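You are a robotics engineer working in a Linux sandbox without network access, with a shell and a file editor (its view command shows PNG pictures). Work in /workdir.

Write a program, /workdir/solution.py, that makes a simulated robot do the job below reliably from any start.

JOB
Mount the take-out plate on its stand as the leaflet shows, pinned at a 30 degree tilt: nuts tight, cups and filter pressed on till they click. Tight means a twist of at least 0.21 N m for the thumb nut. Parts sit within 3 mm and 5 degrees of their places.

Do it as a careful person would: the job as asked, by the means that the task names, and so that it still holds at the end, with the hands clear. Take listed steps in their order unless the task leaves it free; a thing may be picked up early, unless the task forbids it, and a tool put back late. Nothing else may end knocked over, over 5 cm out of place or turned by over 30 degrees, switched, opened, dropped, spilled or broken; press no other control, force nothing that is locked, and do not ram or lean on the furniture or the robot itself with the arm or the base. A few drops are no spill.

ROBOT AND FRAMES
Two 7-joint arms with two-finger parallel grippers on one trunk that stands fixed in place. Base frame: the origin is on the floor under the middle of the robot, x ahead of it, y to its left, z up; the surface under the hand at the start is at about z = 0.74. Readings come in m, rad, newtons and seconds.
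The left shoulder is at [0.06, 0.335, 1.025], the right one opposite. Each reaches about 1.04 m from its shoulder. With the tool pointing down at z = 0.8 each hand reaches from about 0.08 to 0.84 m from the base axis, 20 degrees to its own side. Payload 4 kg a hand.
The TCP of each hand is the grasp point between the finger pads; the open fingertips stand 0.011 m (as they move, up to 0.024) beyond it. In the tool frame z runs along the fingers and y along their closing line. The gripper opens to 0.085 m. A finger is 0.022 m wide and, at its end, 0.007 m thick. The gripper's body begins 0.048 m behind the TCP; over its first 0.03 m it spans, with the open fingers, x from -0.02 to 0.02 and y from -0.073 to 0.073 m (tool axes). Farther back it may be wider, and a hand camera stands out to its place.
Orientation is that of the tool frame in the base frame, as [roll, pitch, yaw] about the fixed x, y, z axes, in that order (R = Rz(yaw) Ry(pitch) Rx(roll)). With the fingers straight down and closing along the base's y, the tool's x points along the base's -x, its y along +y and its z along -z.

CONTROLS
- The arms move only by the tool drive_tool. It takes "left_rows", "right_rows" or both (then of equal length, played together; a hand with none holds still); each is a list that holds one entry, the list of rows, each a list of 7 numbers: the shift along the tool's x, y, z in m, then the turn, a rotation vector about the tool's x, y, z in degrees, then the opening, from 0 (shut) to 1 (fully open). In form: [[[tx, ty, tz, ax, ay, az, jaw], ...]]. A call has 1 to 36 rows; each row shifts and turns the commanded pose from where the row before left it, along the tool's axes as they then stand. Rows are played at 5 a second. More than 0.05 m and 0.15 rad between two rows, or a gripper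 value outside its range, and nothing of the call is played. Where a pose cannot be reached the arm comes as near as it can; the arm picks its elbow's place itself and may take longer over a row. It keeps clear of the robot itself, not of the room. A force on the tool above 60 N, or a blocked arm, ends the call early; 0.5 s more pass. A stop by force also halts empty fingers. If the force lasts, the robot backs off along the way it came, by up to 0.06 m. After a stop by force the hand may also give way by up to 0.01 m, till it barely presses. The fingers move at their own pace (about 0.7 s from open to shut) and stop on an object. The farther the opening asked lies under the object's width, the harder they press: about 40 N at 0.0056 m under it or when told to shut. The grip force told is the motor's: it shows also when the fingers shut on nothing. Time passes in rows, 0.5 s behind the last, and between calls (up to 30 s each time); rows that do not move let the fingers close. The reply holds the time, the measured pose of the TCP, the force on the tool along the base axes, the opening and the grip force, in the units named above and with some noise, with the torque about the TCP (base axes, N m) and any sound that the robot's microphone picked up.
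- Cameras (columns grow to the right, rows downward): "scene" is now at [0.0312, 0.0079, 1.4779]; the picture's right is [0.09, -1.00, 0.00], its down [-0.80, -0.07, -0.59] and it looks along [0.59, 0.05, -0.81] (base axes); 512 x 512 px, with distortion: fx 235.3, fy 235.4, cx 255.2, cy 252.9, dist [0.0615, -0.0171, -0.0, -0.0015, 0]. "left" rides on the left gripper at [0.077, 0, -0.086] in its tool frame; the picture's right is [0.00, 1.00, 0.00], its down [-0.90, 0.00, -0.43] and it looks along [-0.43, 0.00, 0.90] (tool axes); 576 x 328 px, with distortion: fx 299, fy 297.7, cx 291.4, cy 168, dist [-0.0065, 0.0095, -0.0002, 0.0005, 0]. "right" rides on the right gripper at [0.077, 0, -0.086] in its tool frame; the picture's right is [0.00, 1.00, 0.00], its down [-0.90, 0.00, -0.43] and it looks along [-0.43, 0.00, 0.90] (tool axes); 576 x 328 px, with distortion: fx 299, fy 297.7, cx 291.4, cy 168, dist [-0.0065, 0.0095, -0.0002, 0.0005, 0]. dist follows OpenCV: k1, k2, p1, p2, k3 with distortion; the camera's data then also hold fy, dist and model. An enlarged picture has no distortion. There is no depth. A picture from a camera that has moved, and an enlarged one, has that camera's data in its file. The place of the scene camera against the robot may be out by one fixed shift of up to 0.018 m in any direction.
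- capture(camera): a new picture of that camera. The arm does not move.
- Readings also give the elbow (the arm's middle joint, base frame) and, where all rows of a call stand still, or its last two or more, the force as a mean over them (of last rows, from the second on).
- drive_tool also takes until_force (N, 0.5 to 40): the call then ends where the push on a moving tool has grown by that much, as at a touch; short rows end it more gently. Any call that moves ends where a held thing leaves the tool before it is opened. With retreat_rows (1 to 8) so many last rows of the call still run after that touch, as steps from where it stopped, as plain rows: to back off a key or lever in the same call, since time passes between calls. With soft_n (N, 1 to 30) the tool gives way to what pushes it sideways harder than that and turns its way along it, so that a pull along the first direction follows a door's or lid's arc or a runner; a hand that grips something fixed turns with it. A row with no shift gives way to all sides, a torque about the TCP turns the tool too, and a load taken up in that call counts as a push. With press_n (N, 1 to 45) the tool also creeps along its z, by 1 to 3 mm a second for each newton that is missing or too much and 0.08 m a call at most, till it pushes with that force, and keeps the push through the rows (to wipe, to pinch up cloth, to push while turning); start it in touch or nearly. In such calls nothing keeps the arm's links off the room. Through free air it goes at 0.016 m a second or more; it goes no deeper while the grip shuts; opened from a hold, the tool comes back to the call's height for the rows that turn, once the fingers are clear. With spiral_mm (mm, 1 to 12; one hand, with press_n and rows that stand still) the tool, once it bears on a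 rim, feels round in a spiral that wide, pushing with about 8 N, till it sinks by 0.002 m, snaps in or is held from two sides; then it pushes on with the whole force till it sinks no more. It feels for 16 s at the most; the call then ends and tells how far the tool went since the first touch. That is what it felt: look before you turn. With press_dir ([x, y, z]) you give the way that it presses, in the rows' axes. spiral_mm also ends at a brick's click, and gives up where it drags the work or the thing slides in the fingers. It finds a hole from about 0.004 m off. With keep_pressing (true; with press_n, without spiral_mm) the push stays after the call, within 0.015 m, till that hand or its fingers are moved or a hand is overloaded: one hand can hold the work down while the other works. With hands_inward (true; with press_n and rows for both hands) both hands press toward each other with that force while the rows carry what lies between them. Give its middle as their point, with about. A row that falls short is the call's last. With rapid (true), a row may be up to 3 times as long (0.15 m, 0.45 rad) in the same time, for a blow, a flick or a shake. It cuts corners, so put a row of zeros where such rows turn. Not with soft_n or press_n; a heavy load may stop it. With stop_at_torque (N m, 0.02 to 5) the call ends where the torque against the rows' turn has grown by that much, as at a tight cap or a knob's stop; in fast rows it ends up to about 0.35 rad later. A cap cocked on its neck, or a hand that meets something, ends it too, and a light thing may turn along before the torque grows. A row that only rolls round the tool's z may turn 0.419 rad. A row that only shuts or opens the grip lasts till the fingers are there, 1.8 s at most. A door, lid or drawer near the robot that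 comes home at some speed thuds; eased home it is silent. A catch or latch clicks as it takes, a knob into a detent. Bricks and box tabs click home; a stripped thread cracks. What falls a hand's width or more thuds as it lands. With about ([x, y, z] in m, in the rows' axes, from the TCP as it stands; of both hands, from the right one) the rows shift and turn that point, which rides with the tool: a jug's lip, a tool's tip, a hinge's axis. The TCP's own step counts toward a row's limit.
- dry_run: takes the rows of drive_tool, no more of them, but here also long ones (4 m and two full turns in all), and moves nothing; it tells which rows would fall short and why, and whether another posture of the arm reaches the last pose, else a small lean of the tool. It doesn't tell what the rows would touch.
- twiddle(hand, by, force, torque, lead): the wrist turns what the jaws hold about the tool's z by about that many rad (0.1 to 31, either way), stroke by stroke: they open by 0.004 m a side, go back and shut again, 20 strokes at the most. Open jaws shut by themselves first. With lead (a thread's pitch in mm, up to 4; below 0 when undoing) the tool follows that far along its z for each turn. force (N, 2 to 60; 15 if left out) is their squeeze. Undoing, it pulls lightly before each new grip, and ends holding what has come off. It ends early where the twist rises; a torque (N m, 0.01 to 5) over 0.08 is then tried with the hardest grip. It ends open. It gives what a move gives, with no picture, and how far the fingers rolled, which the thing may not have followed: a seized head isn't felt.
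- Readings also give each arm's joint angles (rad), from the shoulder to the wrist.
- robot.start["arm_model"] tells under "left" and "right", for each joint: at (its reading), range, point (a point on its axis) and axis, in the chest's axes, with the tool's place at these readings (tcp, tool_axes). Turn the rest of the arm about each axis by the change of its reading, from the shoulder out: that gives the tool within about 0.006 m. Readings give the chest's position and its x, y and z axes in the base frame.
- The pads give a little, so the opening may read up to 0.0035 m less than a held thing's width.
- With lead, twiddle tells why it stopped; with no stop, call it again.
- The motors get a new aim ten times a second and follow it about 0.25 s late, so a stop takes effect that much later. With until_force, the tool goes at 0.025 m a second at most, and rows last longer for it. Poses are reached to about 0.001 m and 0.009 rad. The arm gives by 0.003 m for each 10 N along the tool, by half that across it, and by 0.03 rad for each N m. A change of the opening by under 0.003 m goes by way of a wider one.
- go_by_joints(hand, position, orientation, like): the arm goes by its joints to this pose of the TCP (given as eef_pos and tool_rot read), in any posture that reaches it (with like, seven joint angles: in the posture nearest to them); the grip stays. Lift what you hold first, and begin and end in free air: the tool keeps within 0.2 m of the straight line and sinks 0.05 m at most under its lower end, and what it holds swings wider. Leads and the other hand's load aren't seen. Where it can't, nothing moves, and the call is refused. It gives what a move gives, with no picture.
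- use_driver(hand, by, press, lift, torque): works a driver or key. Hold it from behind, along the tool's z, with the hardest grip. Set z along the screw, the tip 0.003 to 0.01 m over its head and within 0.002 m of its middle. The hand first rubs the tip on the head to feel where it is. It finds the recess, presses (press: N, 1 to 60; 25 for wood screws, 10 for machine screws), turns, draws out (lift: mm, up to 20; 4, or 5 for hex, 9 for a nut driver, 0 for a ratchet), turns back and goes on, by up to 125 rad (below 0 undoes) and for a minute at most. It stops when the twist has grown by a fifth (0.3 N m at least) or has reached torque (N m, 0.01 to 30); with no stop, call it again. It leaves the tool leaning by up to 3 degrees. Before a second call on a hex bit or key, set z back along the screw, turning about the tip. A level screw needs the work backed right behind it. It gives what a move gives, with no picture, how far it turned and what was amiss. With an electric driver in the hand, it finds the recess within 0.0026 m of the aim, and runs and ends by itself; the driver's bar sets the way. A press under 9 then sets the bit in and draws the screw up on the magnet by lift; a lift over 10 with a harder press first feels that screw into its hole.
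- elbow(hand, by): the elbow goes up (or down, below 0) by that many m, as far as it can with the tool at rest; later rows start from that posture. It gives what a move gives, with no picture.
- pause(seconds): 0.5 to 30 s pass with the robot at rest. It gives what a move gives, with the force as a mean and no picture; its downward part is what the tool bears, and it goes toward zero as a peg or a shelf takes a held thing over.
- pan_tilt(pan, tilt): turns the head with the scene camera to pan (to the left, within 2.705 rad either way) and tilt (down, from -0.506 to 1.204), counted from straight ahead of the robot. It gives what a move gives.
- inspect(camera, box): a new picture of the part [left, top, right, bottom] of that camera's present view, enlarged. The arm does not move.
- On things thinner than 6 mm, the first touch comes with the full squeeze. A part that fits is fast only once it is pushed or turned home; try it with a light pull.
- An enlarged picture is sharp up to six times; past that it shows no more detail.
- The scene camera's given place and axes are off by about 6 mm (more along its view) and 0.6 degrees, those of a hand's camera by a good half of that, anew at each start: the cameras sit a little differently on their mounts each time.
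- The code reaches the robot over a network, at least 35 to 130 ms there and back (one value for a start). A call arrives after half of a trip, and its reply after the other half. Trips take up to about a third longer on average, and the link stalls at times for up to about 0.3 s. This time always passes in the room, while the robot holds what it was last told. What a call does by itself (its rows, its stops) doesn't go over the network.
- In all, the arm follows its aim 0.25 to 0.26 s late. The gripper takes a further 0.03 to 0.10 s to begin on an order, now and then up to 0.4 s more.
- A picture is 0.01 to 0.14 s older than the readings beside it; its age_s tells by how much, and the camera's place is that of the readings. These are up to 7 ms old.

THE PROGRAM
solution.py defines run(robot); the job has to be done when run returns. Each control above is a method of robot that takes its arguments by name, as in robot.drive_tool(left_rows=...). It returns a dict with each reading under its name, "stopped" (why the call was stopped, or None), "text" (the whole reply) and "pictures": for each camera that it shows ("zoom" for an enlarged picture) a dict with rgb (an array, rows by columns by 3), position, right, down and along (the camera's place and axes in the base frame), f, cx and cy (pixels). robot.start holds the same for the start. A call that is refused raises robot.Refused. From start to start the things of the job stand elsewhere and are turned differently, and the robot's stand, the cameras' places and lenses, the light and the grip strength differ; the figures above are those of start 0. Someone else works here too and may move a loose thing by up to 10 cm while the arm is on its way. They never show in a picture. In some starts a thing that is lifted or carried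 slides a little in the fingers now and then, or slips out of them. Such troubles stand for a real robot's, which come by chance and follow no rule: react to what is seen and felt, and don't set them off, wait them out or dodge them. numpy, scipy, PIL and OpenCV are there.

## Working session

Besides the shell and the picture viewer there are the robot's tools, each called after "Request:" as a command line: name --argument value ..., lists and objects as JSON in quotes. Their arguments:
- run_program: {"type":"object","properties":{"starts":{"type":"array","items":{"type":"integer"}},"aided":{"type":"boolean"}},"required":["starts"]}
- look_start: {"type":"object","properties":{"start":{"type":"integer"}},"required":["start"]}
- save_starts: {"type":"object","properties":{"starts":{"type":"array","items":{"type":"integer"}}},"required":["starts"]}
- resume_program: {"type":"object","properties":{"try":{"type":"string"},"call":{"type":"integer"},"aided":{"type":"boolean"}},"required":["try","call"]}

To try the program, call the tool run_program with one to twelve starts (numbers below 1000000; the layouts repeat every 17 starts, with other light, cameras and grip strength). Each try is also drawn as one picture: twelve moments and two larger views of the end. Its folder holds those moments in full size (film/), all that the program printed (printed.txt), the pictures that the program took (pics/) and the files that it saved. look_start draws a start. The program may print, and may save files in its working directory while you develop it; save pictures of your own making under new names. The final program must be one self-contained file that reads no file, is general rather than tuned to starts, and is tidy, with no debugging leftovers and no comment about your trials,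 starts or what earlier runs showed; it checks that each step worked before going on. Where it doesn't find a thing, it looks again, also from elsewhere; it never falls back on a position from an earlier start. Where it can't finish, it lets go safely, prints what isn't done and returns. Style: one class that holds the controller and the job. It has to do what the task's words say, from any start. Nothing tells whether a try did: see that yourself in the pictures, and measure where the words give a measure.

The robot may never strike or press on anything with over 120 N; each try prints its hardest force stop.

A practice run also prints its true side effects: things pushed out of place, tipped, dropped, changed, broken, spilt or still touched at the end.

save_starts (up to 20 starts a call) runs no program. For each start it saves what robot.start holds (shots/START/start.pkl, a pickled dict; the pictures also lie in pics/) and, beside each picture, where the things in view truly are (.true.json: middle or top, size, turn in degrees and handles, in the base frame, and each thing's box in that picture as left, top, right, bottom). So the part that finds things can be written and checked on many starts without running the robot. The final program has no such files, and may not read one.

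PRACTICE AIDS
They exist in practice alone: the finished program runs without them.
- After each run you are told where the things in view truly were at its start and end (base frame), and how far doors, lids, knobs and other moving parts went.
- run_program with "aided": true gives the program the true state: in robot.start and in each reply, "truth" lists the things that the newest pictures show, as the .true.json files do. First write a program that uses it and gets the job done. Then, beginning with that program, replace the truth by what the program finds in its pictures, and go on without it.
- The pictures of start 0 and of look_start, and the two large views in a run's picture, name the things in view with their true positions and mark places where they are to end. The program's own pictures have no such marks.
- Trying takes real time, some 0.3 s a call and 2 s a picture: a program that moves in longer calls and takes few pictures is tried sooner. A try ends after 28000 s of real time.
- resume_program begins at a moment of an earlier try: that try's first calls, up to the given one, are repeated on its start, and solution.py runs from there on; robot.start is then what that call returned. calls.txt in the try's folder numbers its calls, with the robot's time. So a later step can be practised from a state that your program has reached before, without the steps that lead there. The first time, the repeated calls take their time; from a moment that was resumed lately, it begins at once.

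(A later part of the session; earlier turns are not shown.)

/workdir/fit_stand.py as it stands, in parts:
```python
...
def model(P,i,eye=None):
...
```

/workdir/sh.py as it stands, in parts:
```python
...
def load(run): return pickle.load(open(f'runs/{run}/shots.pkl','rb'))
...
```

```bash
cd /workdir && cat ba.py fit_stand2.py fit_parts.py truths.py mont.py sh.py
```

```text
import numpy as np, cv2, pickle
from scipy.spatial.transform import Rotation as Rot
from scipy.optimize import least_squares
from mont import mont
np.set_printoptions(precision=2,suppress=True,linewidth=170)
class View:
    def __init__(s,pic):
        s.pic=pic; s.K=np.array([[pic['f'],0,pic['cx']],[0,pic.get('fy',pic['f']),pic['cy']],[0,0,1]])
        s.rgb=pic['rgb'] if 'dist' not in pic else cv2.undistort(pic['rgb'],s.K,np.array(pic['dist'],float))
        s.im=cv2.GaussianBlur(s.rgb.astype(np.float32),(0,0),0.7)
        s.p0=np.array(pic['position']); s.R0=Rot.from_matrix(np.column_stack([pic['right'],pic['down'],pic['along']])).as_matrix(); s.p,s.R=s.p0,s.R0
    def project(s,P,p=None,R=None):
        c=(P-(s.p if p is None else p))@(s.R if R is None else R); return c[...,:2]/c[...,2:]*[s.K[0,0],s.K[1,1]]+s.K[:2,2]
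def line(a,b,n=12,m=0.08):
    a=np.array(a,float);b=np.array(b,float); t=np.linspace(m,1-m,n)[:,None]; return np.hstack([a+(b-a)*t,np.tile((b-a)/np.linalg.norm(b-a),(n,1))])
def circle(c,r,ax,n=16):
    a=np.arange(n)*2*np.pi/n; u=np.roll([0,1.,0],ax); v=np.roll([0,0,1.],ax)
    return np.hstack([np.array(c)+r*(np.cos(a)[:,None]*u+np.sin(a)[:,None]*v),-np.sin(a)[:,None]*u+np.cos(a)[:,None]*v])
def boxedges(lo,hi,n=(8,8,8),skipbottom=False):
    out=[];B=np.array([lo,hi],float)
    for ax in range(3):
        for i in (0,1):
            for j in (0,1):
                a=np.zeros(3);a[(ax+1)%3]=B[i,(ax+1)%3];a[(ax+2)%3]=B[j,(ax+2)%3];b=a.copy();a[ax]=B[0,ax];b[ax]=B[1,ax]
                if skipbottom and ((ax==0 and j==0) or (ax==1 and i==0)): continue
                if n[ax]: out.append(line(a,b,n[ax],0.15))
    return np.vstack(out)
def hidden(P,eye,boxes,shrink=0.3):
    h=np.zeros(len(P),bool); d=eye-P; d=np.where(abs(d)<1e-9,1e-9,d)
    for lo,hi in boxes:
        t0=(np.array(lo)+shrink-P)/d;t1=(np.array(hi)-shrink-P)/d
        a=np.minimum(t0,t1).max(1);b=np.maximum(t0,t1).min(1); h|=(a<b)&(b>0)&(a<1)
    return h
def search(v,uv,nr,rng,minc=4):
    t=np.arange(-rng-1,rng+1.01,0.5); tg=np.column_stack([-nr[:,1],nr[:,0]]); pr=0
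    for k in(-1,0,1):
        m=(uv[:,None]+nr[:,None]*t[None,:,None]+k*tg[:,None]).astype(np.float32); pr=pr+cv2.remap(v.im,m[...,0],m[...,1],cv2.INTER_LINEAR,borderMode=cv2.BORDER_REPLICATE)/3
    g=np.linalg.norm(pr[:,2:]-pr[:,:-2],axis=2); t=t[1:-1]
    pk=np.zeros_like(g,bool); pk[:,1:-1]=(g[:,1:-1]>=g[:,2:])&(g[:,1:-1]>=g[:,:-2])
    sc=g*pk*np.exp(-0.5*(t/rng)**2); i=np.clip(sc.argmax(1),1,len(t)-2); k=np.arange(len(uv))
    a,b,c=g[k,i-1],g[k,i],g[k,i+1]; off=0.5*(a-c)/np.minimum(a-2*b+c,-1e-6)
    return t[i]+0.5*np.clip(off,-1,1),(sc.max(1)>minc)
def fingermask(v,W):
    p,R=v.pic['poses'][v.pic['cam']]; g=v.pic['gaps'][v.pic['cam']]*500
    T=(W-p)@R*1e3; e=(v.p-p)@R*1e3
    return hidden(T,e,[((-15,g-4,-32),(15,g+16,24 if g<35 else 16)),((-15,-g-16,-32),(15,-g+4,24 if g<35 else 16)),((-22,g-4,-80),(22,80,-24)),((-22,-80,-80),(22,-g+4,-24))],0)
def adjust(views,model,par,fixed,campose,ranges,verbose=True):
    """model(par,view)->(edges mm, hidden mask, (origin,R)); campose(par,i)->(p,R)"""
    keys=[k for k in par if k not in fixed]
    def world(par,i):
        E,(o,R)=model(par,i); return E[:,:3]@R.T/1e3+o,E[:,3:]@R.T
    for rng in ranges:
        obs=[]
        for i,v in enumerate(views):
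            v.p,v.R=campose(par,i); W,T=world(par,i); uv=v.project(W); tg=v.project(W+T*1e-4)-uv; tg/=np.linalg.norm(tg,axis=1)[:,None]; nr=np.column_stack([tg[:,1],-tg[:,0]])
            ok=~model(par,i,v.p)&(uv>4).all(1)&(uv[:,0]<v.rgb.shape[1]-5)&(uv[:,1]<v.rgb.shape[0]-5)&(((W-v.p)@v.R)[:,2]>0.02)
            if v.pic['cam']!='scene': ok&=~fingermask(v,W)
            sc=v.K[0,0]/np.median(np.linalg.norm(W[ok]-v.p,axis=1))/1e3
            idx=np.nonzero(ok)[0]; t,good=search(v,uv[idx],nr[idx],max(rng*sc,1.5)); idx=idx[good]
            obs.append((idx,uv[idx]+nr[idx]*t[good][:,None],nr[idx],sc)); v.obs=obs[-1]
        def res(x):
            q=dict(par); q.update(zip(keys,x)); out=[]
            for i,v in enumerate(views):
                idx,m,nr,sc=obs[i]; out.append(((v.project(world(q,i)[0][idx],*campose(q,i))-m)*nr).sum(1)/sc**0.5)
            return np.concatenate(out+[(x-x0)*0.02])
        x0=np.array([par[k] for k in keys],float); r=least_squares(res,x0,loss='cauchy',f_scale=max(rng/4,0.25),max_nfev=6); par.update(zip(keys,r.x))
        if verbose: print(rng,'med',np.median(abs(r.fun)),len(r.fun))
    for i,v in enumerate(views):
        v.p,v.R=campose(par,i); v.uv=v.project(world(par,i)[0][v.obs[0]]); v.res=((v.uv-v.obs[1])*v.obs[2]).sum(1)
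    return par
def overlay(v,sc=2):
    im=cv2.resize(v.rgb[...,::-1],None,fx=sc,fy=sc,interpolation=cv2.INTER_CUBIC)
    for a,b in zip(v.uv,v.obs[1]):
        a=tuple(np.round((a+0.5)*sc-0.5).astype(int));b=tuple(np.round((b+0.5)*sc-0.5).astype(int)); cv2.line(im,a,b,(0,255,255),1); cv2.circle(im,a,1,(255,0,255),-1)
    return im
src=open('fit_stand.py').read().split('geo=list')[0]; exec(src)
par=pickle.load(open('standpar.pkl','rb'))
import functools
_m=model; cache={}
G=list(par)[:-18]
def model(P,i,eye=None):
    if eye is not None: return _m(P,i,eye)
    key=(i,)+tuple(P[k] for k in G)
    if key not in cache:
        if len(cache)>2000: cache.clear()
        cache[key]=_m(P,i)[0]
    h=views[i].pic['cam'][0]; pre='' if h=='r' else 'l'
    return cache[key],(np.array([0.6,0,0.74])+np.array([P[pre+'o'+a] for a in 'xyz'])/1e3,Rot.from_rotvec(np.radians([P[h+'w'+a] for a in 'xyz'])/5).as_matrix())
for h in 'lr':
    for a in 'xyz': par[h+'w'+a]=0
    par[h+'f']=0;par[h+'cx']=0;par[h+'cy']=0
RC=Rot.from_euler('xyz',[-25.5,0,90],degrees=True).as_matrix()
for v in views: v.K0=v.K.copy()
def mk(mode):
    def campose(P,i):
        v=views[i];h=v.pic['cam'][0]; x=np.array([P[h+str(k)] for k in range(6)])
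        v.K=v.K0.copy(); v.K[0,0]*=1+P[h+'f']/300; v.K[1,1]*=1+P[h+'f']/300; v.K[0,2]+=P[h+'cx']*v.K0[0,0]/299; v.K[1,2]+=P[h+'cy']*v.K0[0,0]/299
        p0,R0=v.p0,v.R0
        if mode=='tcp':
            p,R=v.pic['poses'][v.pic['cam']]; p0=p+R@[0.077,0,-0.086]; R0=R@RC
        if f'v{i}_0' in P:
            y=np.array([P[f'v{i}_{k}'] for k in range(3)]); p0=p0+y/1e3
        return p0+R0@x[:3]/1e3, R0@Rot.from_rotvec(np.radians(x[3:])/5).as_matrix()
    return campose
W=[h+'w'+a for h in 'lr' for a in 'xyz']; I=[h+a for h in 'lr' for a in ('f','cx','cy')]
for mode in ('cam','tcp'):
  for fixed in (G+W+I,G+I,G):
    P=dict(par); adjust(views,model,P,fixed,mk(mode),[2,1.5,1],False)
    print(mode,{k:round(float(v),2) for k,v in P.items() if k not in fixed})
    print([round(float(np.median(abs(v.res))),2) for v in views], np.mean([np.median(abs(v.res)) for v in views]))
from ba import *
S=pickle.load(open('runs/004_start0/shots.pkl','rb'))
RC=Rot.from_euler('xyz',[-25.5,0,90],degrees=True).as_matrix()
cal={'left':np.array([2.3,4.68,-4.16,1.11,-1.13,0.05]),'right':np.array([3.46,-1.7,-5.49,-1.53,-0.36,-0.84])}
def mkview(pic):
    v=View(pic); p,R=pic['poses'][pic['cam']]; x=cal[pic['cam']]; R0=R@RC
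    v.K[:2,2]+=0.5*(v.K[0,0]/299-1)
    v.p=v.p0=p+R@[0.077,0,-0.086]+R0@x[:3]/1e3; v.R=v.R0=R0@Rot.from_rotvec(np.radians(x[3:])/5).as_matrix(); return v
def revolved(prof,eye):
    E=[circle((0,0,z),r,2,28) for z,r in prof]
    for (z0,r0),(z1,r1) in zip(prof,prof[1:]):
        s=(r1-r0)/max(z1-z0,1e-3); c=np.clip((r0+s*(eye[2]-z0))/np.hypot(*eye[:2]),-1,1)
        for sg in(-1,1):
            a=np.arctan2(eye[1],eye[0])+sg*np.arccos(c); k=1 if abs(c)<1 and z1-z0>0.5 else 0.01
            E.append(line((k*r0*np.cos(a),k*r0*np.sin(a),z0 if k==1 else 5),(k*r1*np.cos(a),k*r1*np.sin(a),z1 if k==1 else 6),6,0.2))
    return np.vstack(E)
def selfhid(P,eye,prof):
    d=eye-P;d/=np.linalg.norm(d,axis=1)[:,None]; Q=P[:,None]+d[:,None]*np.arange(0.4,40,0.4)[None,:,None]; pr=np.array(prof)
    return (np.hypot(Q[...,0],Q[...,1])<np.interp(Q[...,2],pr[:,0],pr[:,1],0,0)-0.05).any(1)
if __name__=='__main__':
  ims=[]
  for name,ids,o,par,pf,fixed in [
   ('nut',[12,13],[0.614,-0.265,0.74],dict(r0=8,z0=6,r1=13.2,z1=17),lambda q:[(0,q['r0']),(q['z0'],q['r0']),(q['z0'],q['r1']),(q['z1'],q['r1'])],[]),
   ('filter',[14,15],[0.541,-0.427,0.74],dict(r0=11,z0=26,r1=9,z1=28),lambda q:[(0,q['r0']),(q['z0'],q['r0']),(q['z1'],q['r1'])],[]),
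   ('dowel',[16,17],[0.438,-0.393,0.74],dict(r0=4,z0=17,r1=7,z1=34,r2=6,z2=35),lambda q:[(0,q['r0']-1),(2,q['r0']),(q['z0'],q['r0']),(q['z0'],q['r1']),(q['z1'],q['r1']),(q['z2'],q['r2'])],[]),
   ('cup',[22,23],[0.656,0.307,0.75],dict(r0=7.5,z0=10,r1=10,z1=13,r2=7.5,z2=16.5,r3=10,z3=19.5,r4=7.5,z4=22,r5=11,z5=27),lambda q:[(0,q['r0'])]+[(q[f'z{i}'],q[f'r{i}']) for i in range(6)],['z5']),
   ]:
    views=[mkview(S[i]) for i in ids]; par.update(x=0,y=0)
    def model(q,i,eye=None):
        O=np.array(o)+np.array([q['x'],q['y'],0])/1e3; e=(views[i].p-O)*1e3; E=revolved(pf(q),e)
        return selfhid(E[:,:3],e,pf(q)) if eye is not None else (E,(O,np.eye(3)))
    cp=lambda q,i:(views[i].p0,views[i].R0)
    adjust(views,model,par,list(par)[:-2],cp,[2,1],False); adjust(views,model,par,fixed,cp,[1.5,1,0.6,0.4],False)
    print(name,{k:round(float(v),2) for k,v in par.items()})
    for v in views[:2]:
        c=v.uv.mean(0); sc=2*1184/v.K[0,0]; im=overlay(v,sc); ims.append(cv2.getRectSubPix(im,(400,400),tuple(c*sc)))
  mont(ims,'v/a.png',4)
  views=[mkview(S[i]) for i in (18,19,20,21)]
  par=dict(x=0,y=0,z=0,yaw=12,L=119,W=50,w=27,a=58,b=86,t=8,h1=42,h2=73,r1=4.5,r2=4.2,ny=103,nx=35,nr=3.5,nz=22,nz0=20,nr1=2.5)
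  def model(q,i,eye=None):
    O=np.array([0.491,0.375,0.752])+np.array([q['x'],q['y'],q['z']])/1e3; R=Rot.from_euler('z',q['yaw'],degrees=True).as_matrix(); e=(views[i].p-O)@R*1e3
    h=[(q['w'],-q['a']),(q['w'],q['a']),(q['W'],q['b']),(q['W'],q['L']),(-q['W'],q['L']),(-q['W'],q['b'])]; h+=[(-a,-b) for a,b in h]; E=[];H=[]
    for a,b in zip(h,h[1:]+h[:1]):
        n=np.array([b[1]-a[1],a[0]-b[0]]); 
        E+=[line((*a,q['t']),(*b,q['t']),8),line((*a,0),(*b,0),8)]; H+=[np.zeros(8,bool),np.full(8,n@(e[:2]-a)/np.linalg.norm(n)<50)]
    for s in(-1,1):
        E+=[circle((0,s*q['h1'],q['t']),q['r1'],2),circle((0,s*q['h2'],q['t']),q['r2'],2)]; H+=[np.zeros(32,bool)]
    for c in [(0,0,0)]+[(i*q['nx'],j*q['ny'],0) for i in(-1,0,1) for j in(-1,1)]:
        pr=[(12,q['nr']),(q['nz0'],q['nr']),(q['nz'],q['nr1'])]; X=revolved(pr,e-c); H.append(selfhid(X[:,:3],e-c,pr)); X[:,:3]+=c; E.append(X)
    return np.concatenate(H) if eye is not None else (np.vstack(E),(O,R))
  cp=lambda q,i:(views[i].p0,views[i].R0)
  adjust(views,model,par,list(par)[4:],cp,[3,2],False); adjust(views,model,par,[],cp,[2,1.5,1,0.6],False)
  print({k:round(float(v),2) for k,v in par.items()})
  mont([overlay(v,1.4) for v in views[1:3]],'v/b.png',2)
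  mont([cv2.imread('v/a.png'),cv2.imread('v/b.png')],'v/a.png',1); im=cv2.imread('v/a.png'); cv2.imwrite('v/a.png',im[:1260])
import json,sys
def truth(s):
    seen={}
    for c in ['scene','left','right']:
        d=json.load(open(f'shots/{s}/pics/000_{c}.true.json'))
        for t in d['things']:
            seen[(t['name'],tuple(t.get('centre',t.get('top'))))]=t
    return sorted(seen.values(), key=lambda t:t['name'])
if __name__=='__main__':
  for s in range(17):
    print('---',s)
    for t in truth(s):
        if 'moves' in t: print('  ',t['name'],t['centre'],t['handles'],t['axis'],t['pivot'],t['now'])
        else: print('  ',t['name'],t['centre'],t['yaw'],t['tilt'], t['size'] if t['name'] not in ('bellows cup','thumb nut','locating dowel','index pin','vacuum filter','take-out plate','plate rest') else '')
import sys,cv2,numpy as np
def mont(files,out,cols=2,scale=1.0):
    ims=[cv2.imread(f) if isinstance(f,str) else f for f in files]
    ims=[cv2.resize(i,None,fx=scale,fy=scale,interpolation=cv2.INTER_CUBIC if scale>1 else cv2.INTER_AREA) for i in ims]
    h=max(i.shape[0] for i in ims);w=max(i.shape[1] for i in ims)
    rows=(len(ims)+cols-1)//cols
    M=np.zeros((rows*h,cols*w,3),np.uint8)
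    for k,i in enumerate(ims): M[k//cols*h:k//cols*h+i.shape[0],k%cols*w:k%cols*w+i.shape[1]]=i
    cv2.imwrite(out,M)
if __name__=='__main__':
    mont(sys.argv[4:],sys.argv[1],int(sys.argv[2]),float(sys.argv[3]))
import pickle,sys,cv2,numpy as np
from mont import mont
def load(run): return pickle.load(open(f'runs/{run}/shots.pkl','rb'))
if __name__=='__main__':
    S=load(sys.argv[1]); cols=int(sys.argv[2]); sc=float(sys.argv[3])
    ims=[]
    for k in sys.argv[4:]:
        im=np.ascontiguousarray(S[int(k)]['rgb'][...,::-1]); cv2.putText(im,f"{k} {S[int(k)]['name']}",(3,12),0,0.4,(0,255,255),1); ims.append(im)
    mont(ims,'v/a.png',cols,sc)
```

```bash
cd /workdir && python -c "
import pickle,pprint
s=pickle.load(open('shots/0/start.pkl','rb'))
pprint.pprint(s['arm_model'],width=200)
print(s.keys())
print({k:(v if k!='rgb' else v.shape) for k,v in s['pictures']['scene'].items()})
"; python truths.py | awk 'BEGIN{ORS=""} /^---/{print "\n"$0"\n"; next} {gsub(/bellows /,"");gsub(/locating /,"");gsub(/thumb /,"");gsub(/vacuum /,"");gsub(/index /,""); print $0";"}' | cut -c1-1300 | head -16; cat e6.py
```

```text
{'left': {'at': [-0.02356, 0.26058, -0.58556, 1.41354, 0.14329, 1.51006, 2.58658],
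          'axis': [[0.0, 0.0, -1.0], [-0.0236, 0.9997, 0.0], [0.2576, 0.0061, 0.9662], [0.5142, 0.8458, -0.1424], [0.8483, -0.526, -0.0607], [0.5269, 0.8499, 0.0001], [0.0001, 0.0001, -1.0]],
          'point': [[0.06, 0.33, -0.1284], [0.0599, 0.3354, 0.0], [0.1139, 0.343, 0.2033], [0.1648, 0.3389, 0.4075], [0.3384, 0.2239, 0.3957], [0.4281, 0.168, 0.3893], [0.428, 0.1679, 0.2218]],
          'range': [[-3.05433, 3.05433], [-2.19911, 2.19911], [-3.05433, 3.05433], [0.03491, 2.53073], [-3.05433, 3.05433], [-2.04204, 2.04204], [-3.05433, 3.05433]],
          'slides': [False, False, False, False, False, False, False],
          'tcp': [0.4281, 0.1679, 0.0798],
          'tool_axes': [[-1.0, 0.0001, -0.0001], [0.0001, 1.0, 0.0001], [0.0001, 0.0001, -1.0]]},
 'right': {'at': [0.22375, 0.31451, -0.39584, 1.21423, 0.11973, 1.63502, 2.54748],
           'axis': [[0.0, 0.0, 1.0], [-0.2219, 0.9751, 0.0], [-0.3017, -0.0687, -0.9509], [-0.5622, 0.8183, 0.1193], [-0.8269, -0.5587, -0.0644], [-0.5599, 0.8286, 0.0001], [-0.0001, -0.0002, 1.0]],
           'point': [[0.06, -0.33, -0.1284],
                     [0.0612, -0.3352, 0.0],
                     [0.1261, -0.327, 0.2001],
                     [0.186, -0.3074, 0.4009],
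                     [0.3547, -0.1857, 0.415],
                     [0.4422, -0.1264, 0.4219],
                     [0.4421, -0.1262, 0.2544]],
           'range': [[-3.05433, 3.05433], [-2.19911, 2.19911], [-3.05433, 3.05433], [0.03491, 2.53073], [-3.05433, 3.05433], [-2.04204, 2.04204], [-3.05433, 3.05433]],
           'slides': [False, False, False, False, False, False, False],
           'tcp': [0.4421, -0.1262, 0.1124],
           'tool_axes': [[-1.0, -0.0001, -0.0001], [-0.0001, 1.0, 0.0002], [0.0001, 0.0002, -1.0]]}}
dict_keys(['stopped', 'text', 'time', 'left_eef_pos', 'left_tool_rot', 'left_ft_force', 'left_wrist_torque', 'left_finger_gap', 'left_gripper_force', 'left_joint angles', 'left_elbow', 'right_eef_pos', 'right_tool_rot', 'right_ft_force', 'right_wrist_torque', 'right_finger_gap', 'right_gripper_force', 'right_joint angles', 'right_elbow', 'chest position', 'chest axes', 'head pan, tilt', 'pictures', 'arm_model'])
{'position': array([0.0312, 0.0079, 1.4779]), 'right': array([ 0.0905, -0.9959,  0.    ]), 'down': array([-0.8023, -0.0729, -0.5924]), 'along': array([ 0.59  ,  0.0536, -0.8056]), 'f': 235.3, 'cx': 255.2, 'cy': 252.9, 'fy': 235.4, 'dist': array([ 0.0615, -0.0171, -0.    , -0.0015,  0.    ]), 'model': 'radial', 'age_s': 0.128, 'rgb': (512, 512, 3)}

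--- 0
   cup [0.623, 0.387, 0.763] -90.0 0 ;   cup [0.734, 0.405, 0.75] 96.0 90 ;   cup [0.656, 0.307, 0.763] 101.0 0 ;   cup [0.808, 0.242, 0.753] 85.0 0 ;   cup [0.602, 0.225, 0.75] 9.0 90 ;   cup [0.693, 0.19, 0.753] 159.0 0 ;   pin [0.507, -0.297, 0.75] 154.0 90 ;   dowel [0.438, -0.393, 0.757] 22.0 0 ;   dowel [0.72, -0.21, 0.757] -126.0 0 ;   plate rest [0.504, 0.343, 0.746] -90.0 0 ;   take-out plate [0.491, 0.375, 0.763] 102.0 0 ;   nut [0.614, -0.265, 0.748] 172.0 0 ;   nut [0.726, -0.449, 0.748] -11.0 0 ;   tilt cradle [0.6, 0.002, 0.833] [[0.63, 0.165, 0.92]] [0.0, -1.0, 0.0] [0.6, 0.0, 0.835] -0.0;   filter [0.541, -0.427, 0.754] -139.0 0 ;
--- 1
   cup [0.61, 0.477, 0.753] 99.0 0 ;   cup [0.673, 0.427, 0.753] 40.0 0 ;   cup [0.52, 0.375, 0.753] -139.0 0 ;   cup [0.689, 0.354, 0.753] 176.0 0 ;   cup [0.517, 0.284, 0.753] 125.0 0 ;   cup [0.635, 0.26, 0.763] -90.0 0 ;   cup board [0.605, 0.32, 0.749] -90.0 0 [0.17, 0.12, 0.018];   pin [0.435, -0.26, 0.75] -174.0 90 ;   dowel [0.678, -0.211, 0.757] -74.0 0 ;   dowel [0.538, -0.253, 0.757] 62.0 0 ;   plate rest [0.435, 0.33, 0.746] -90.0 0 ;   take-out plate [0.393, 0.389, 0.762] 91.0 5 ;   nut [0.482, -0.392, 0.748] -78.0 0 ;   nut [0.597, -0.477, 0.748] 10.0 0 ;   tilt cradle [0.55, 0.002, 0.833] [[0.58, 0.165, 0.92]] [0.0, -1.0, 0.0] [0.55, 0.0, 0.835] -0.0;   filter [0.447, -0.445, 0.754] -91.0 0 ;
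--- 2
   cup [0.783, -0.13, 0.753] 14.0 0 ;   cup [0.797, -0.285, 0.763] 154.0 0 ;   cup [0.699, -0.428, 0.753] 52.0 0 ;   cup [0.823, -0.499, 0.753] 87.0 0 ;   cup [0.664, -0.454, 0.753] -15.0 0 ;   cup [0.726, -0.393, 0.763] 36.0 0 ;   pin [0.319, -0.603, 0.75] 145.0 90 ;   dowel [0.29, -0.888, 0.757] -179.0 0 ;   plate rest [0.607, -0.17, 0.746] -134.0 0 ;   take-out plate [0.607, -0.17, 0.763] -134.0 0 ;   nut [0.385, -0.743, 0.748] 145.0 0 ;   tilt cradle [0.496, -0.494, 0.833] [[0.633, -0.4, 0.92]] [-0.71, -0.71, 0.0] [0.495, -0.495, 0.835] -0.0;   filter [0.149, -0.603, 0.754] -122.0 0 ;
--- 3
   cup [0.479, 0.405, 0.753] -20.0 0 ;   cup [0.567, 0.432, 0.753] -91.0 0 ;   cup [0.53, 0.301, 0.763] 8.0 0 ;   cup [0.679, 0.328, 0.753] -169.0 0 ;   cup [0.432, 0.207, 0.753] 90.0 0 ;   cup [0.732, 0.272, 0.753] 52.0 0 ;   cup board [0.555, 0.32, 0.749] -90.0 0 [0.17, 0.12, 0.018];   pin [0.338, -0.241, 0.75] -157.0 90 ;   dowel [0.493, -0.359, 0.757] 63.0 0 ;   dowel [0.607, -0.209, 0.757] -7.0 0 ;   plate rest [0.38, 0.374, 0.746] -100.0 0 ;   take-out plate [0.38, 0.374, 0.763] -100.0 0 ;   nut [0.504, -0.243, 0.748] -177.0 0 ;   nut [0.404, -0.443, 0.748] 21.0 0 ;   tilt cradle [0.5, 0.002, 0.833] [[0.53, 0.165, 0.92]] [0.0, -1.0, 0.0] [0.5, 0.0, 0.835] -0.0;   filter [0.319, -0.412, 0.754] -132.0 0 ;
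--- 4
   cup [0.54, 0.427, 0.763] -102.0 0 ;   cup [0.719, 0.416, 0.753] 23.0 0 ;   cup [0.552, 0.323, 0.763] -130.0 0 ;   cup [0.606, 0.335, 0.763] -84.0 0 ;   cup [0.487, 0.299, 0.763] 151.0 0 ;   cup [0.595, 0.22, 0.753] 157.0 0 ;   cup board [0.557, 0.362, 0.749] -102.0 0 [0.17, 0.12, 0.018];   pin [0.439, -0.222, 0.75] -171.0 90 ;   dowel [0.644, -0.245, 0.757] -136.0 0 ;   dowel [0.402, -0.21, 0.757] 129.0 0 ;   plate rest [0.377, 0.338, 0.746] -95.0 0 ;   take-out plate [0.359, 0.328, 0.763] -93.0 0 ;   nut [0.56, -0.135, 0.748] -102.0 0 ;   nut [0.584, -0.405, 0.748] -92.0 0 ;   tilt cradle [0.5, 0.052, 0.833] [[0.53, 0.215, 0.92]] [0.0, -1.0, 0.0] [0.5, 0.05, 0.835] -0.0;   filter [0.477, -0.399, 0.754] 8.0 0 ;
--- 5
   cup [0.256, 0.69, 0.753] 143.0 0 ;   cup [0.248, 0.858, 0.753] 30.0 0 ;   cup [0.308, 0.635, 0.753] -170.0 0 ;   cup [0.335, 0.738, 0.763] 92.0 0 ;   cup [0.361, 0.555, 0.753] -71.0 0 ;   cup [0.526, 0.711, 0.753] 172.0 0 ;   cup board [0.343, 0.725, 0.749] -45.0 0 [0.17, 0.12, 0.018];   pin [0.658, 0.286, 0.75] -91.0 90 ;   dowel [0.477, 0.295, 0.757] 136.0 0 ;   plate rest [0.168, 0.623, 0.746] -35.0 0 ;   take-out plate [0.16, 0.605, 0.763] -21.0 0 ;   nut [0.693, 0.206, 0.748] 26.0 0 ;   nut [0.918, 0.232, 0.748] 151.0 0 ;   filter [0.744, 0.098, 0.754] -161.0 0 ;
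--- 6
   cup [0.496, 0.373, 0.763] 29.0 0 ;   cup [0.536, 0.445, 0.753] 129.0 0 ;   cup [0.523, 0.308, 0.763] -89.0 0 ;   cup [0.676, 0.37, 0.753] -161.0 0 ;   cup [0.524, 0.248, 0.763] -89.0 0 ;   cup [0.648, 0.316, 0.753] 45.0 0 ;   cup board [0.553, 0.309, 0.749] -89.0 0 [0.17, 0.12, 0.018];   pin [0.512, -0.24, 0.75] 171.0 90 ;   dowel [0.387, -0.218, 0.757] 124.0 0 ;   dowel [0.658, -0.24, 0.757] 23.0 0 ;   plate rest [0.38, 0.34, 0.746] -87.0 0 ;   take-out plate [0.38, 0.34, 0.763] -87.0 0 ;   nut [0.567, -0.205, 0.748] 21.0 0 ;   nut [0.49, -0.358, 0.748] -118.0 0 ;   tilt cradle [0.5, 0.002, 0.833] [[0.53, 0.165, 0.92]] [0.0, -1.0, 0.0] [0.5, 0.0, 0.835] -0.0;   filter [0.351, -0.376, 0.754] 161.0 0 ;
--- 7
def run(robot):
    d=Dev(robot); print(time.time())
    try:
        RL=frame([0,-1,0],[0,0,1]); pl=np.array([0.4,0.0,0.93])
        d.joints('right',[0.35,-0.4,1.15],down(90)); d.joints('left',pl,RL)
        R=rot([1,0,0],25)@down(270); R=rot([1,0,0],25)@down(90)
        d.joints('right',pl+[0,0.06,0]-R@(CAM+ALONG*0.3),R)
        for j in (1,0.45,0.24):
            d.grip('left',j); d.snap('right','g')
        d.joints('left',pl,frame([0,-1,0],[-1,0,0])); d.snap('right','g')
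        d.joints('right',[0.2,-0.6,1.15],down(90)); d.joints('left',[0.2,0.6,1.15],down(270))
        for pan in (1.0,0,-1.0):
            d.r=robot.pan_tilt(pan=pan,tilt=0.6); d.snap('scene','g')
    finally: d.save(); print(time.time())
```

```bash
cd /workdir && python mont.py v/a.png 3 1 shots/0/pics/000_scene.png shots/2/pics/000_scene.png shots/10/pics/000_scene.png shots/11/pics/000_scene.png shots/14/pics/000_scene.png shots/5/pics/000_scene.png
```

```text
(no output)
```

View /workdir/v/a.png

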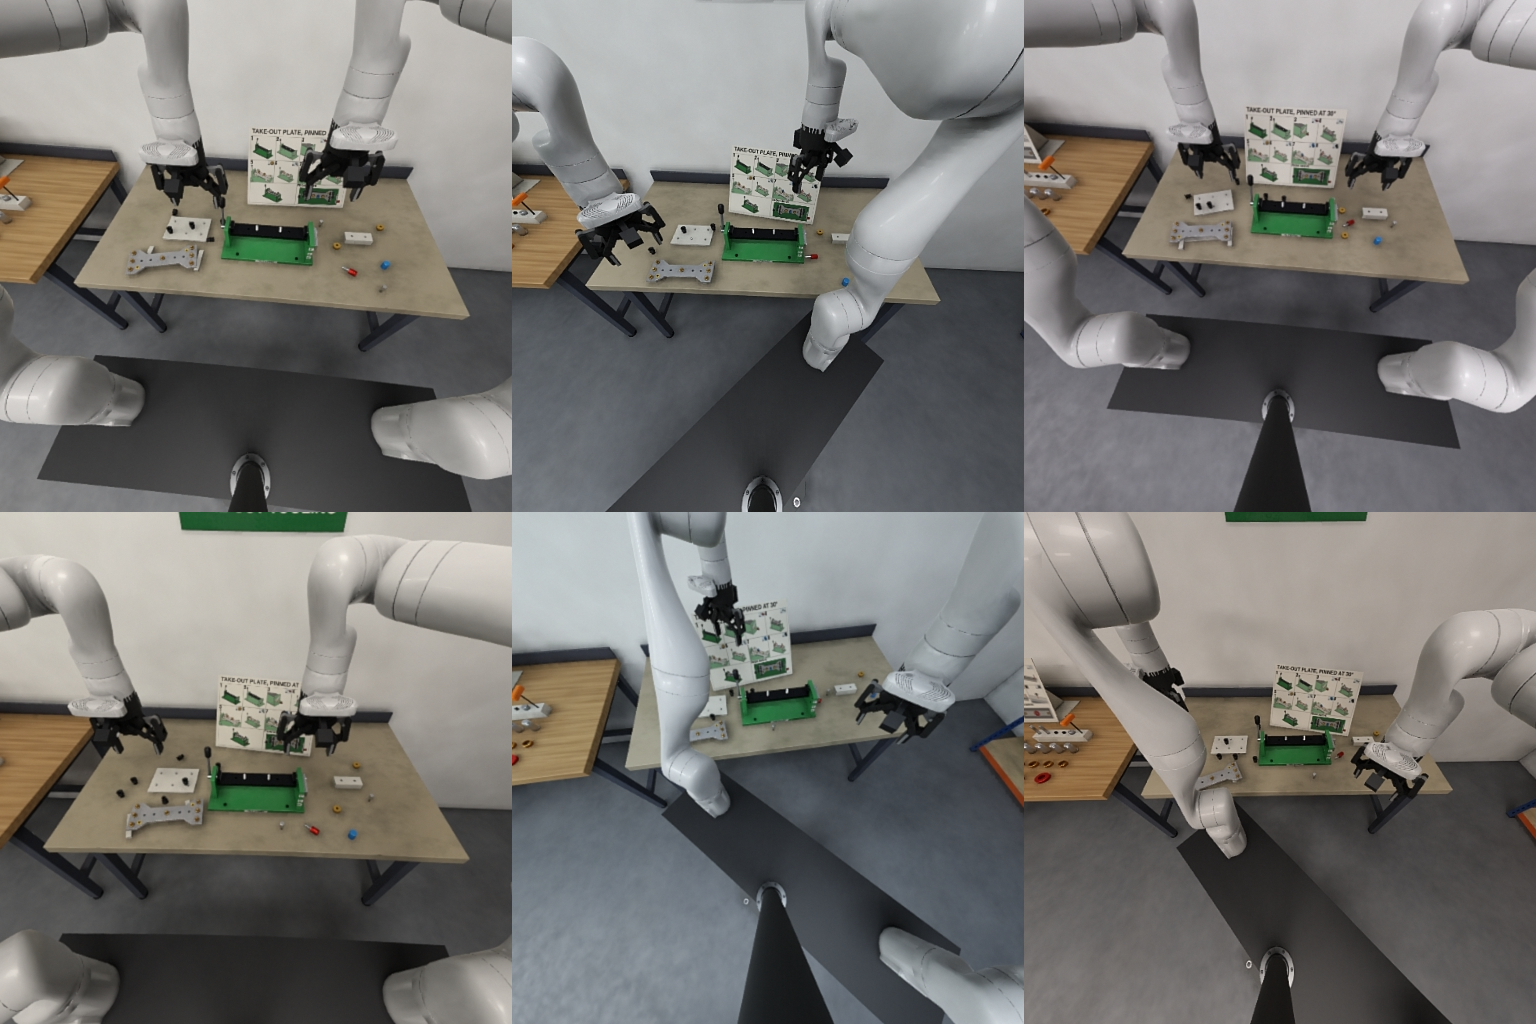

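```bash
mkdir -p /workdir/src && cd /workdir && cat > src/a_geometry.py <<'EOF'
"""Mounts the take-out plate on its stand, pinned at 30 degrees, in the leaflet's order.

Lengths are in mm, angles in degrees (joint angles in rad), poses are 4 x 4 matrices.
The stand's frame lies on the table under the pivot: x away from the robot, y to its left.
A part's frame lies at the end that goes in first, with z along the part.
"""
import heapq
import itertools
from types import SimpleNamespace

import cv2
import numpy as np
from numpy.linalg import inv, norm
from scipy.spatial.transform import Rotation

X, Y, Z = 0, 1, 2
HANDS = ("left", "right")
UP = np.array([0.0, 0.0, 1.0])


# ---------------------------------------------------------------- poses and solids

def unit(v):
    return v / np.maximum(norm(v, axis=-1, keepdims=True), 1e-9)


def shift(x=0.0, y=0.0, z=0.0):
    offset = np.stack(np.broadcast_arrays(x, y, z), -1)
    pose = np.tile(np.eye(4), offset.shape[:-1] + (1, 1))
    pose[..., :3, 3] = offset
    return pose


def turn(axis, degrees):
    angle = np.radians(degrees)
    pose = np.tile(np.eye(4), np.shape(angle) + (1, 1))
    i, j = (axis + 1) % 3, (axis + 2) % 3
    pose[..., i, i] = pose[..., j, j] = np.cos(angle)
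    pose[..., j, i], pose[..., i, j] = np.sin(angle), -np.sin(angle)
    return pose


def placed(position, rotation):
    pose = shift(*position)
    pose[:3, :3] = rotation.as_matrix()
    return pose


def pointing(position, axis):
    """A pose with its z along the axis and its y level."""
    axis = unit(np.asarray(axis, float))
    azimuth, slope = np.degrees([np.arctan2(axis[Y], axis[X]), np.arccos(np.clip(axis[Z], -1, 1))])
    return shift(*position) @ turn(Z, azimuth) @ turn(Y, slope)


def from_step(step):
    """The pose for a shift and a rotation vector in rad."""
    return placed(step[:3], Rotation.from_rotvec(step[3:]))


def to_step(pose):
    return np.r_[pose[:3, 3], Rotation.from_matrix(pose[:3, :3]).as_rotvec()]


def carry(pose, points):
    """Points (n x 3, or one) of a pose's frame, in the frame that the pose is given in."""
    points = np.asarray(points, float)
    moved = np.atleast_2d(points) @ np.swapaxes(pose[..., :3, :3], -1, -2) + pose[..., None, :3, 3]
    return moved[..., 0, :] if points.ndim == 1 else moved


def angle_between(a, b):
    return np.degrees(np.arccos(np.clip((unit(a) * unit(b)).sum(-1), -1, 1)))


def grid(*values):
    """All combinations of the values, one column for each."""
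    return np.array(list(itertools.product(*values)), float)


def block(pose, low, high, rounding=0.0):
    """A box whose upright edges are rounded."""
    low, high = np.array(low, float), np.array(high, float)
    return SimpleNamespace(pose=pose @ shift(*(low + high) / 2), half=abs(high - low) / 2, rounding=rounding)


def drum(pose, radius, bottom, top):
    return block(pose, (-radius, -radius, bottom), (radius, radius, top), radius)


def distance(points, solids):
    """How far each point is from the nearest solid; below zero inside."""
    flat = points.reshape(-1, 3).astype(np.float32)
    least = np.full(len(flat), 1e4, np.float32)
    for solid in solids:
        pose, (a, b, c) = solid.pose.astype(np.float32), solid.half.astype(np.float32)
        x, y, z = abs(pose[:3, :3].T @ (flat - pose[:3, 3]).T)
        side = outside(x - a + solid.rounding, y - b + solid.rounding) - solid.rounding
        least = np.minimum(least, outside(side, z - c))
    return least.reshape(points.shape[:-1])


def outside(a, b):
    return np.sqrt(np.maximum(a, 0) ** 2 + np.maximum(b, 0) ** 2) + np.minimum(np.maximum(a, b), 0)


def hidden(points, eyes, solids):
    """Whether a solid, taken as a box, lies between each point and its eye."""
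    covered = np.zeros(np.broadcast_shapes(np.shape(points), np.shape(eyes))[:-1], bool)
    for solid in solids:
        start = carry(inv(solid.pose), points)
        ray = carry(inv(solid.pose), eyes) - start + 1e-9
        half = solid.half - 0.3
        first, second = (-half - start) / ray, (half - start) / ray
        enters, leaves = np.minimum(first, second).max(-1), np.maximum(first, second).min(-1)
        covered |= (enters < leaves) & (leaves > 0) & (enters < 1)
    return covered


EOF
cat > src/b_robot.py <<'EOF'
# ---------------------------------------------------------------- the robot's body

FULL_GAP = 85.0
CAMERA_MOUNT = shift(77, 0, -86) @ turn(Z, 90) @ turn(X, -25.5)
HEAD_POLE = drum(np.eye(4), 70, 0, 1600)
SWIVELS = np.radians(np.arange(-75, 76, 15))


def fingertip(gap):
    """How far the fingertips stand beyond the TCP."""
    return np.sqrt(57.5 ** 2 - (gap / 2 - 5.5) ** 2) - 33


def hand_balls(gap):
    """Balls (x, y, z, radius) that cover the fingers, the gripper, its camera and the wrist."""
    half, tip = gap / 2, fingertip(gap)
    finger = [(x, half + y, tip, 0) for x in (-11, 0, 11) for y in (0, 7)]
    finger += [(x, half + 3.5, tip - 4, 3.5) for x in (-8, 0, 8)]
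    finger += [(x, half + 5.5, tip - z, 6) for x in (-6, 6) for z in (12, 21, 30, 39)]
    finger += [(x, half + 13, tip - 52, 14) for x in (-5, 5)]
    finger += list(np.linspace((0, half + 13, tip - 52, 16), (0, 44 + half / 5, -75, 22), 4)[1:])
    finger += [(0, 20, -72, 24), (58, 26, -155, 28)]
    body = [(0, 0, -110, 44), (0, 0, -145, 46), (79, 0, -99, 27), (50, 0, -115, 20), (-38, 0, -102, 25),
            (0, 0, -190, 50), (0, 0, -245, 52), (0, 0, -310, 70)]
    return np.vstack([finger, np.array(finger) * (1, -1, 1, 1), body])


def make_arm(model, chest, tool):
    """An arm's chain of joints from the robot's own account of it."""
    points = carry(chest, 1000 * np.array(model["point"]))
    axes = unit(np.array(model["axis"]) @ chest[:3, :3].T)
    joints = [np.eye(4)] + [pointing(p, a) for p, a in zip(points, axes)] + [tool]
    spans = (np.diff([points[0], points[1], points[3], points[5], tool[:3, 3]], axis=0) * axes[::2]).sum(1)
    signs = np.ones(7)
    signs[::2] = np.sign(spans)
    chain = np.eye(4)
    for k, angle in enumerate(np.degrees(signs * model["at"])):
        chain = chain @ turn(Y if k % 2 else Z, angle)
    rest = inv(chain) @ tool
    return SimpleNamespace(links=[inv(a) @ b for a, b in zip(joints, joints[1:])], at=np.array(model["at"]),
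                           limits=np.array(model["range"]).T, shoulder=points[0] + spans[0] * axes[0],
                           lengths=abs(spans[1:]), signs=signs, roll=np.arctan2(rest[Y, X], rest[X, X]))


def joint_frames(arm, angles):
    """The poses of the seven joints and, last, of the tool."""
    frames = [np.eye(4)]
    for k in range(7):
        frames.append(frames[-1] @ arm.links[k] @ turn(Z, np.degrees(angles[..., k] - arm.at[k])))
    return np.stack(frames[1:] + [frames[-1] @ arm.links[7]])


def solve_joints(arm, pose, angles):
    """Joint angles near the given ones that bring the tool as near as they can to the pose."""
    for _ in range(15):
        frames = joint_frames(arm, angles)
        local = inv(frames[7]) @ frames[:7]
        jacobian = np.hstack([np.cross(local[:, :3, 3], local[:, :3, Z]), 300 * local[:, :3, Z]]).T
        miss = to_step(inv(frames[7]) @ pose) * (1, 1, 1, 300, 300, 300)
        step = jacobian.T @ np.linalg.solve(jacobian @ jacobian.T + 200 * np.eye(6), miss)
        angles = np.clip(angles + step / max(1, 4 * abs(step).max()), arm.limits[0] + 0.1, arm.limits[1] - 0.1)
    return angles


def postures(arm, poses, near):
    """For each tool pose the easiest posture and its cost, which is infinite out of reach."""
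    upper, fore, hand = arm.lengths
    wrist = carry(poses, (0, 0, -hand)) - arm.shoulder
    span = norm(wrist, axis=1, keepdims=True)
    along = np.minimum((upper ** 2 + span ** 2 - fore ** 2) / (2 * span), upper)
    side = unit(np.cross(wrist, UP))
    bend = np.cos(SWIVELS)[:, None, None] * np.cross(side, unit(wrist)) + np.sin(SWIVELS)[:, None, None] * side
    elbow = along * unit(wrist) + np.sqrt(upper ** 2 - along ** 2) * bend
    chain, angles = np.eye(4), []
    for link in (unit(elbow), unit(wrist - elbow), poses[:, :3, Z], poses[:, :3, X]):
        x, y, z = np.moveaxis((link[..., None, :] @ chain[..., :3, :3])[..., 0, :], -1, 0)
        angles += [np.arctan2(y, x), np.arccos(np.clip(z, -1, 1))]
        chain = chain @ turn(Z, np.degrees(angles[-2])) @ turn(Y, np.degrees(angles[-1]))
    angles = np.stack(angles[:6] + [angles[6] - arm.roll], -1)
    for k in (1, 5):
        flipped = angles.copy()
        flipped[..., k] *= -1
        flipped[..., [k - 1, k + 1]] += np.pi
        angles = np.concatenate([angles, flipped])
    angles = (angles * arm.signs + np.pi) % (2 * np.pi) - np.pi
    room = np.minimum(angles - arm.limits[0], arm.limits[1] - angles)
    cost = (6 * (np.maximum(0.55 - room, 0) ** 2).sum(-1) + 0.6 * np.tile(SWIVELS, 4)[:, None] ** 2
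            + 3 * np.maximum(0.4 - abs(angles[..., 5]), 0) + 0.15 * norm(angles - near, axis=-1)
            + 0.03 * (angles[..., [2, 4]] ** 2).sum(-1))
    cost[room.min(-1) < 0.15] = np.inf
    best, each = cost.argmin(0), np.arange(len(poses))
    return angles[best, each], cost[best, each]


def clearance(poses, balls, solids):
    """The least distance to the solids of balls that ride with each pose."""
    return (distance(carry(poses, balls[:, :3]), solids) - balls[:, 3]).min(-1)


def link_points(frames):
    """Points along the upper arm and the forearm."""
    shoulder, elbow, wrist = frames[[1, 3, 5]][..., :3, 3]
    return np.concatenate([np.linspace(shoulder, elbow, 6), np.linspace(elbow, wrist, 5)[1:]])


EOF
cat > t_kin.py <<'EOF'
exec(open('src/a_geometry.py').read()+open('src/b_robot.py').read())
import pickle,time
np.set_printoptions(precision=3,suppress=True,linewidth=150)
def rd(r,h): return placed(1000*np.array(r[h+'_eef_pos']),Rotation.from_euler('xyz',r[h+'_tool_rot']))
s=pickle.load(open('shots/0/start.pkl','rb'))
for h in HANDS:
    arm=make_arm(s['arm_model'][h],shift(*1000*np.array(s['chest position'])),rd(s,h)); print(arm.shoulder,arm.lengths,arm.signs,arm.roll)
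    for k in (2,5,11,14):
        r=pickle.load(open(f'shots/{k}/start.pkl','rb')); q=np.array(r[h+'_joint angles']); T=rd(r,h)
        a,c=postures(arm,T[None],q); b=solve_joints(arm,T,a[0])
        print(T[:3,3],to_step(inv(joint_frames(arm,q)[7])@T)[:3],q,a[0],c,norm(to_step(inv(joint_frames(arm,a[0])[7])@T)),norm(to_step(inv(joint_frames(arm,b)[7])@T)),r['head pan, tilt'])
t=time.time(); postures(arm,np.tile(T,(1000,1,1)),q); print(time.time()-t)
t=time.time(); clearance(np.tile(T,(1000,1,1)),hand_balls(20),[HEAD_POLE]*30); print(time.time()-t,len(hand_balls(20)))
EOF
python t_kin.py; cat fit_stand.py | head -40; python -c "
import pickle; print({k:round(float(v),1) for k,v in pickle.load(open('standpar.pkl','rb')).items()})"; grep -h -o '"name": "[^"]*"' shots/*/pics/*.true.json | sort | uniq -c; python truths.py | grep -i -E "leaf|holder|---" | tr '\n' ' '
```

```text
[  60.   330.1 1024.7] [420.783 314.36  309.5  ] [-1.  1.  1.  1.  1.  1.  1.] -3.141226754962152
[ 453.1  -79.1 1087.4] [-0.166 -0.185  0.724] [ 0.824  0.649  0.052  0.801 -0.031  1.691  2.356] [0.806 0.652 0.    0.798 0.    1.692 2.335] [0.249] 1.4435035586628189 1.1368692964180177e-13 [-0.749, 0.869]
[ 168.4  662.7 1072.1] [0.237 0.338 0.186] [-0.953  0.094  0.342  1.679 -0.033  1.374 -1.841] [-1.256  0.099  0.     1.669 -0.     1.373 -1.887] [0.069] 1.3878546183700564 2.55795853102328e-13 [0.764, 0.911]
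[ 465.5  280.2 1081. ] [ 0.202 -0.274 -0.169] [-0.672  0.501 -1.283  1.45   0.478  1.541  2.552] [-0.668  0.413 -1.19   1.477  0.383  1.509  2.625] [0.327] 13.994729099322333 2.4116629723996987e-13 [0.026, 0.803]
[ 480.6  578.9 1051.7] [-0.349  0.516 -0.205] [-0.152  0.473  0.641  1.297 -0.278  1.461 -2.372] [-0.238  0.468  0.492  1.279 -0.216  1.446 -2.43 ] [0.079] 6.07295888720497 2.604893313243863e-13 [0.63, 1.091]
[  60.  -329.9 1024.7] [420.788 314.32  309.4  ] [ 1.  1. -1.  1. -1.  1. -1.] -3.1410402837720146
[ 331.  -514.3 1132.2] [ 0.274 -0.209 -0.074] [-0.443  0.028  0.164  1.555 -0.005  1.559 -2.534] [-0.597  0.032 -0.     1.551  0.     1.559 -2.544] [0.07] 1.231320526486837 2.3437349696580204e-13 [-0.749, 0.869]
[ 368.8   73.4 1062. ] [ 0.132 -0.031 -0.328] [ 0.916  0.482  0.003  1.173 -0.002  1.487  2.229] [ 0.917  0.481 -0.     1.173  0.     1.487  2.224] [0.001] 1.2806486814882647 2.2914315353392073e-13 [0.764, 0.911]
[ 444.8 -116.  1109.6] [ 0.476  0.611 -0.53 ] [ 0.18   0.346 -0.49   1.276  0.161  1.559  2.494] [ 0.106  0.345 -0.607  1.289  0.194  1.566  2.457] [0.108] 7.558864480192121 2.604892911607504e-13 [0.026, 0.803]
[ 375.7   17.9 1093.2] [ 0.031  0.146 -0.306] [ 0.838  0.379  0.012  1.234 -0.005  1.529  2.314] [ 0.834  0.379  0.     1.234 -0.     1.529  2.309] [0.01] 1.2712346594276278 1.7056739279432145e-13 [0.63, 1.091]
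0.028176069259643555
0.01673269271850586 56
from ba import *
S=pickle.load(open('runs/004_start0/shots.pkl','rb'))
ids=[0,2,3,4,5,6,7,8,9,26,27,28,29,30]
views=[View(S[i]) for i in ids]
par=dict(bx0=-77,bx1=59,by0=-168,by1=168,bz=12,rx0=-73,rx1=32,ry0=-154,ry1=-138,rz=115,lx=33,ly0=138,ly1=153,lz=115,cx=25,cy=135,cz0=79,cz1=91,kx=20,ky=123,kz=107,ax0=-66,ax1=14,ay0=-166,ay1=-157,az=11,hr=54,ar=4.3,ur=4.3,dy=72,dr=4.2,sy=42,sr=4,pz=95,axr=8,axy=-168,ox=0,oy=0,oz=0,lox=0,loy=0,loz=0)
for h in 'lr':
    for k in range(6): par[h+str(k)]=0
def model(P,i,eye=None):
    class q: pass
    q.__dict__; q=type('q',(),P)
    boxes=[((q.bx0,q.by0,0),(q.bx1,q.by1,q.bz)),((q.rx0,q.ry0,q.bz),(q.rx1,q.ry1,q.rz)),((-q.lx,q.ly0,q.bz),(q.lx,q.ly1,q.lz)),((-q.cx,-q.cy,q.cz0),(q.cx,q.cy,q.cz1)),((-q.kx,q.ky,q.cz1),(q.kx,q.cy,q.kz)),((-q.kx,-q.cy,q.cz1),(q.kx,-q.ky,q.kz)),((q.ax0,q.ay0,q.pz-q.az),(q.ax1,q.ay1,q.pz+q.az))]
    E=[boxedges(*boxes[0],(10,24,0)),boxedges(*boxes[1],(12,3,12)),boxedges(*boxes[2],(8,2,8)),boxedges(*boxes[3],(0,24,0)),boxedges(*boxes[4],(4,2,2),True),boxedges(*boxes[5],(4,2,2),True),boxedges(*boxes[6],(10,2,4))]
    E+=[circle((-q.hr,q.ay0,q.pz),q.ar,1)]+[circle((-q.hr*np.cos(a),q.ry0,q.pz-q.hr*np.sin(a)),q.ur,1) for a in np.radians([30,60])]+[circle((0,s*q.dy,q.cz1),q.dr,2,10) for s in(-1,1)]+[circle((0,q.axy,q.pz),q.axr,1)]
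    o=np.array([0.6,0,0.74])+np.array([q.ox,q.oy,q.oz] if views[i].pic['cam']=='right' else [q.lox,q.loy,q.loz])/1e3
    e=(views[i].p0-o)*1e3
    for s in(-1,1):
        d=e-[0,s*42,0]; n=np.array([-d[1],d[0],0])/np.hypot(d[0],d[1])
        for t in(-1,1): E.append(line(np.array([0,s*q.sy,94])+t*n*q.sr,np.array([0,s*q.sy,110])+t*n*q.sr,6))
    E=np.vstack(E)
    if eye is not None: return hidden(E[:,:3],(eye-o)*1e3,boxes)
    return E,(o,np.eye(3))
def campose(P,i):
    v=views[i];h=v.pic['cam'][0]; x=np.array([P[h+str(k)] for k in range(6)])
    return v.p0+v.R0@x[:3]/1e3, v.R0@Rot.from_rotvec(np.radians(x[3:])/5).as_matrix()
geo=list(par)[:-12]
adjust(views,model,par,geo,campose,[8,5,3])
adjust(views,model,par,['pz'],campose,[4,3,2,1.5,1])
print({k:round(float(v),2) for k,v in par.items()})
print([round(float(np.median(abs(v.res))),2) for v in views])
pickle.dump(par,open('standpar.pkl','wb'))
mont([overlay(views[i],1.5) for i in (0,1,4,6,8,12)],'v/a.png',2)
{'bx0': -80.3, 'bx1': 60.3, 'by0': -169.7, 'by1': 170.3, 'bz': 11.8, 'rx0': -75.0, 'rx1': 34.6, 'ry0': -156.4, 'ry1': -140.7, 'rz': 114.9, 'lx': 34.3, 'ly0': 141.3, 'ly1': 156.0, 'lz': 113.2, 'cx': 25.8, 'cy': 137.7, 'cz0': 77.1, 'cz1': 90.6, 'kx': 19.9, 'ky': 125.9, 'kz': 108.2, 'ax0': -68.1, 'ax1': 14.1, 'ay0': -168.0, 'ay1': -158.4, 'az': 12.0, 'hr': 55.1, 'ar': 4.5, 'ur': 4.5, 'dy': 73.4, 'dr': 4.0, 'sy': 42.1, 'sr': 4.1, 'pz': 95.0, 'axr': 9.0, 'axy': -171.2, 'ox': 0.4, 'oy': 0.2, 'oz': -1.6, 'lox': -0.6, 'loy': -0.6, 'loz': 0.6, 'l0': 2.3, 'l1': 4.2, 'l2': -4.2, 'l3': 1.1, 'l4': -1.0, 'l5': -0.0, 'r0': 3.6, 'r1': -1.0, 'r2': -5.3, 'r3': -0.8, 'r4': -0.3, 'r5': -0.5}
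    300 "name": "bellows cup"
     33 "name": "cup board"
     12 "name": "dowel holder"
     48 "name": "index pin"
      9 "name": "leaflet"
     90 "name": "locating dowel"
     45 "name": "plate rest"
     51 "name": "take-out plate"
     96 "name": "thumb nut"
     48 "name": "tilt cradle"
     51 "name": "vacuum filter"
--- 0 --- 1 --- 2 --- 3 --- 4 --- 5 --- 6 --- 7 --- 8    dowel holder [0.46, -0.35, 0.752] -90.0 0 [0.1, 0.04, 0.024]    leaflet [0.724, -0.072, 0.873] -101.0 0 [0.42, 0.193, 0.265] --- 9 --- 10    dowel holder [0.66, -0.35, 0.752] -90.0 0 [0.1, 0.04, 0.024] --- 11 --- 12    dowel holder [0.61, -0.3, 0.752] -90.0 0 [0.1, 0.04, 0.024] --- 13    dowel holder [0.325, -0.75, 0.752] -135.0 0 [0.1, 0.04, 0.024] --- 14    leaflet [0.696, 0.697, 0.873] -36.0 0 [0.42, 0.193, 0.265] --- 15    leaflet [0.816, -0.101, 0.873] -88.0 0 [0.42, 0.193, 0.265] --- 16 
```

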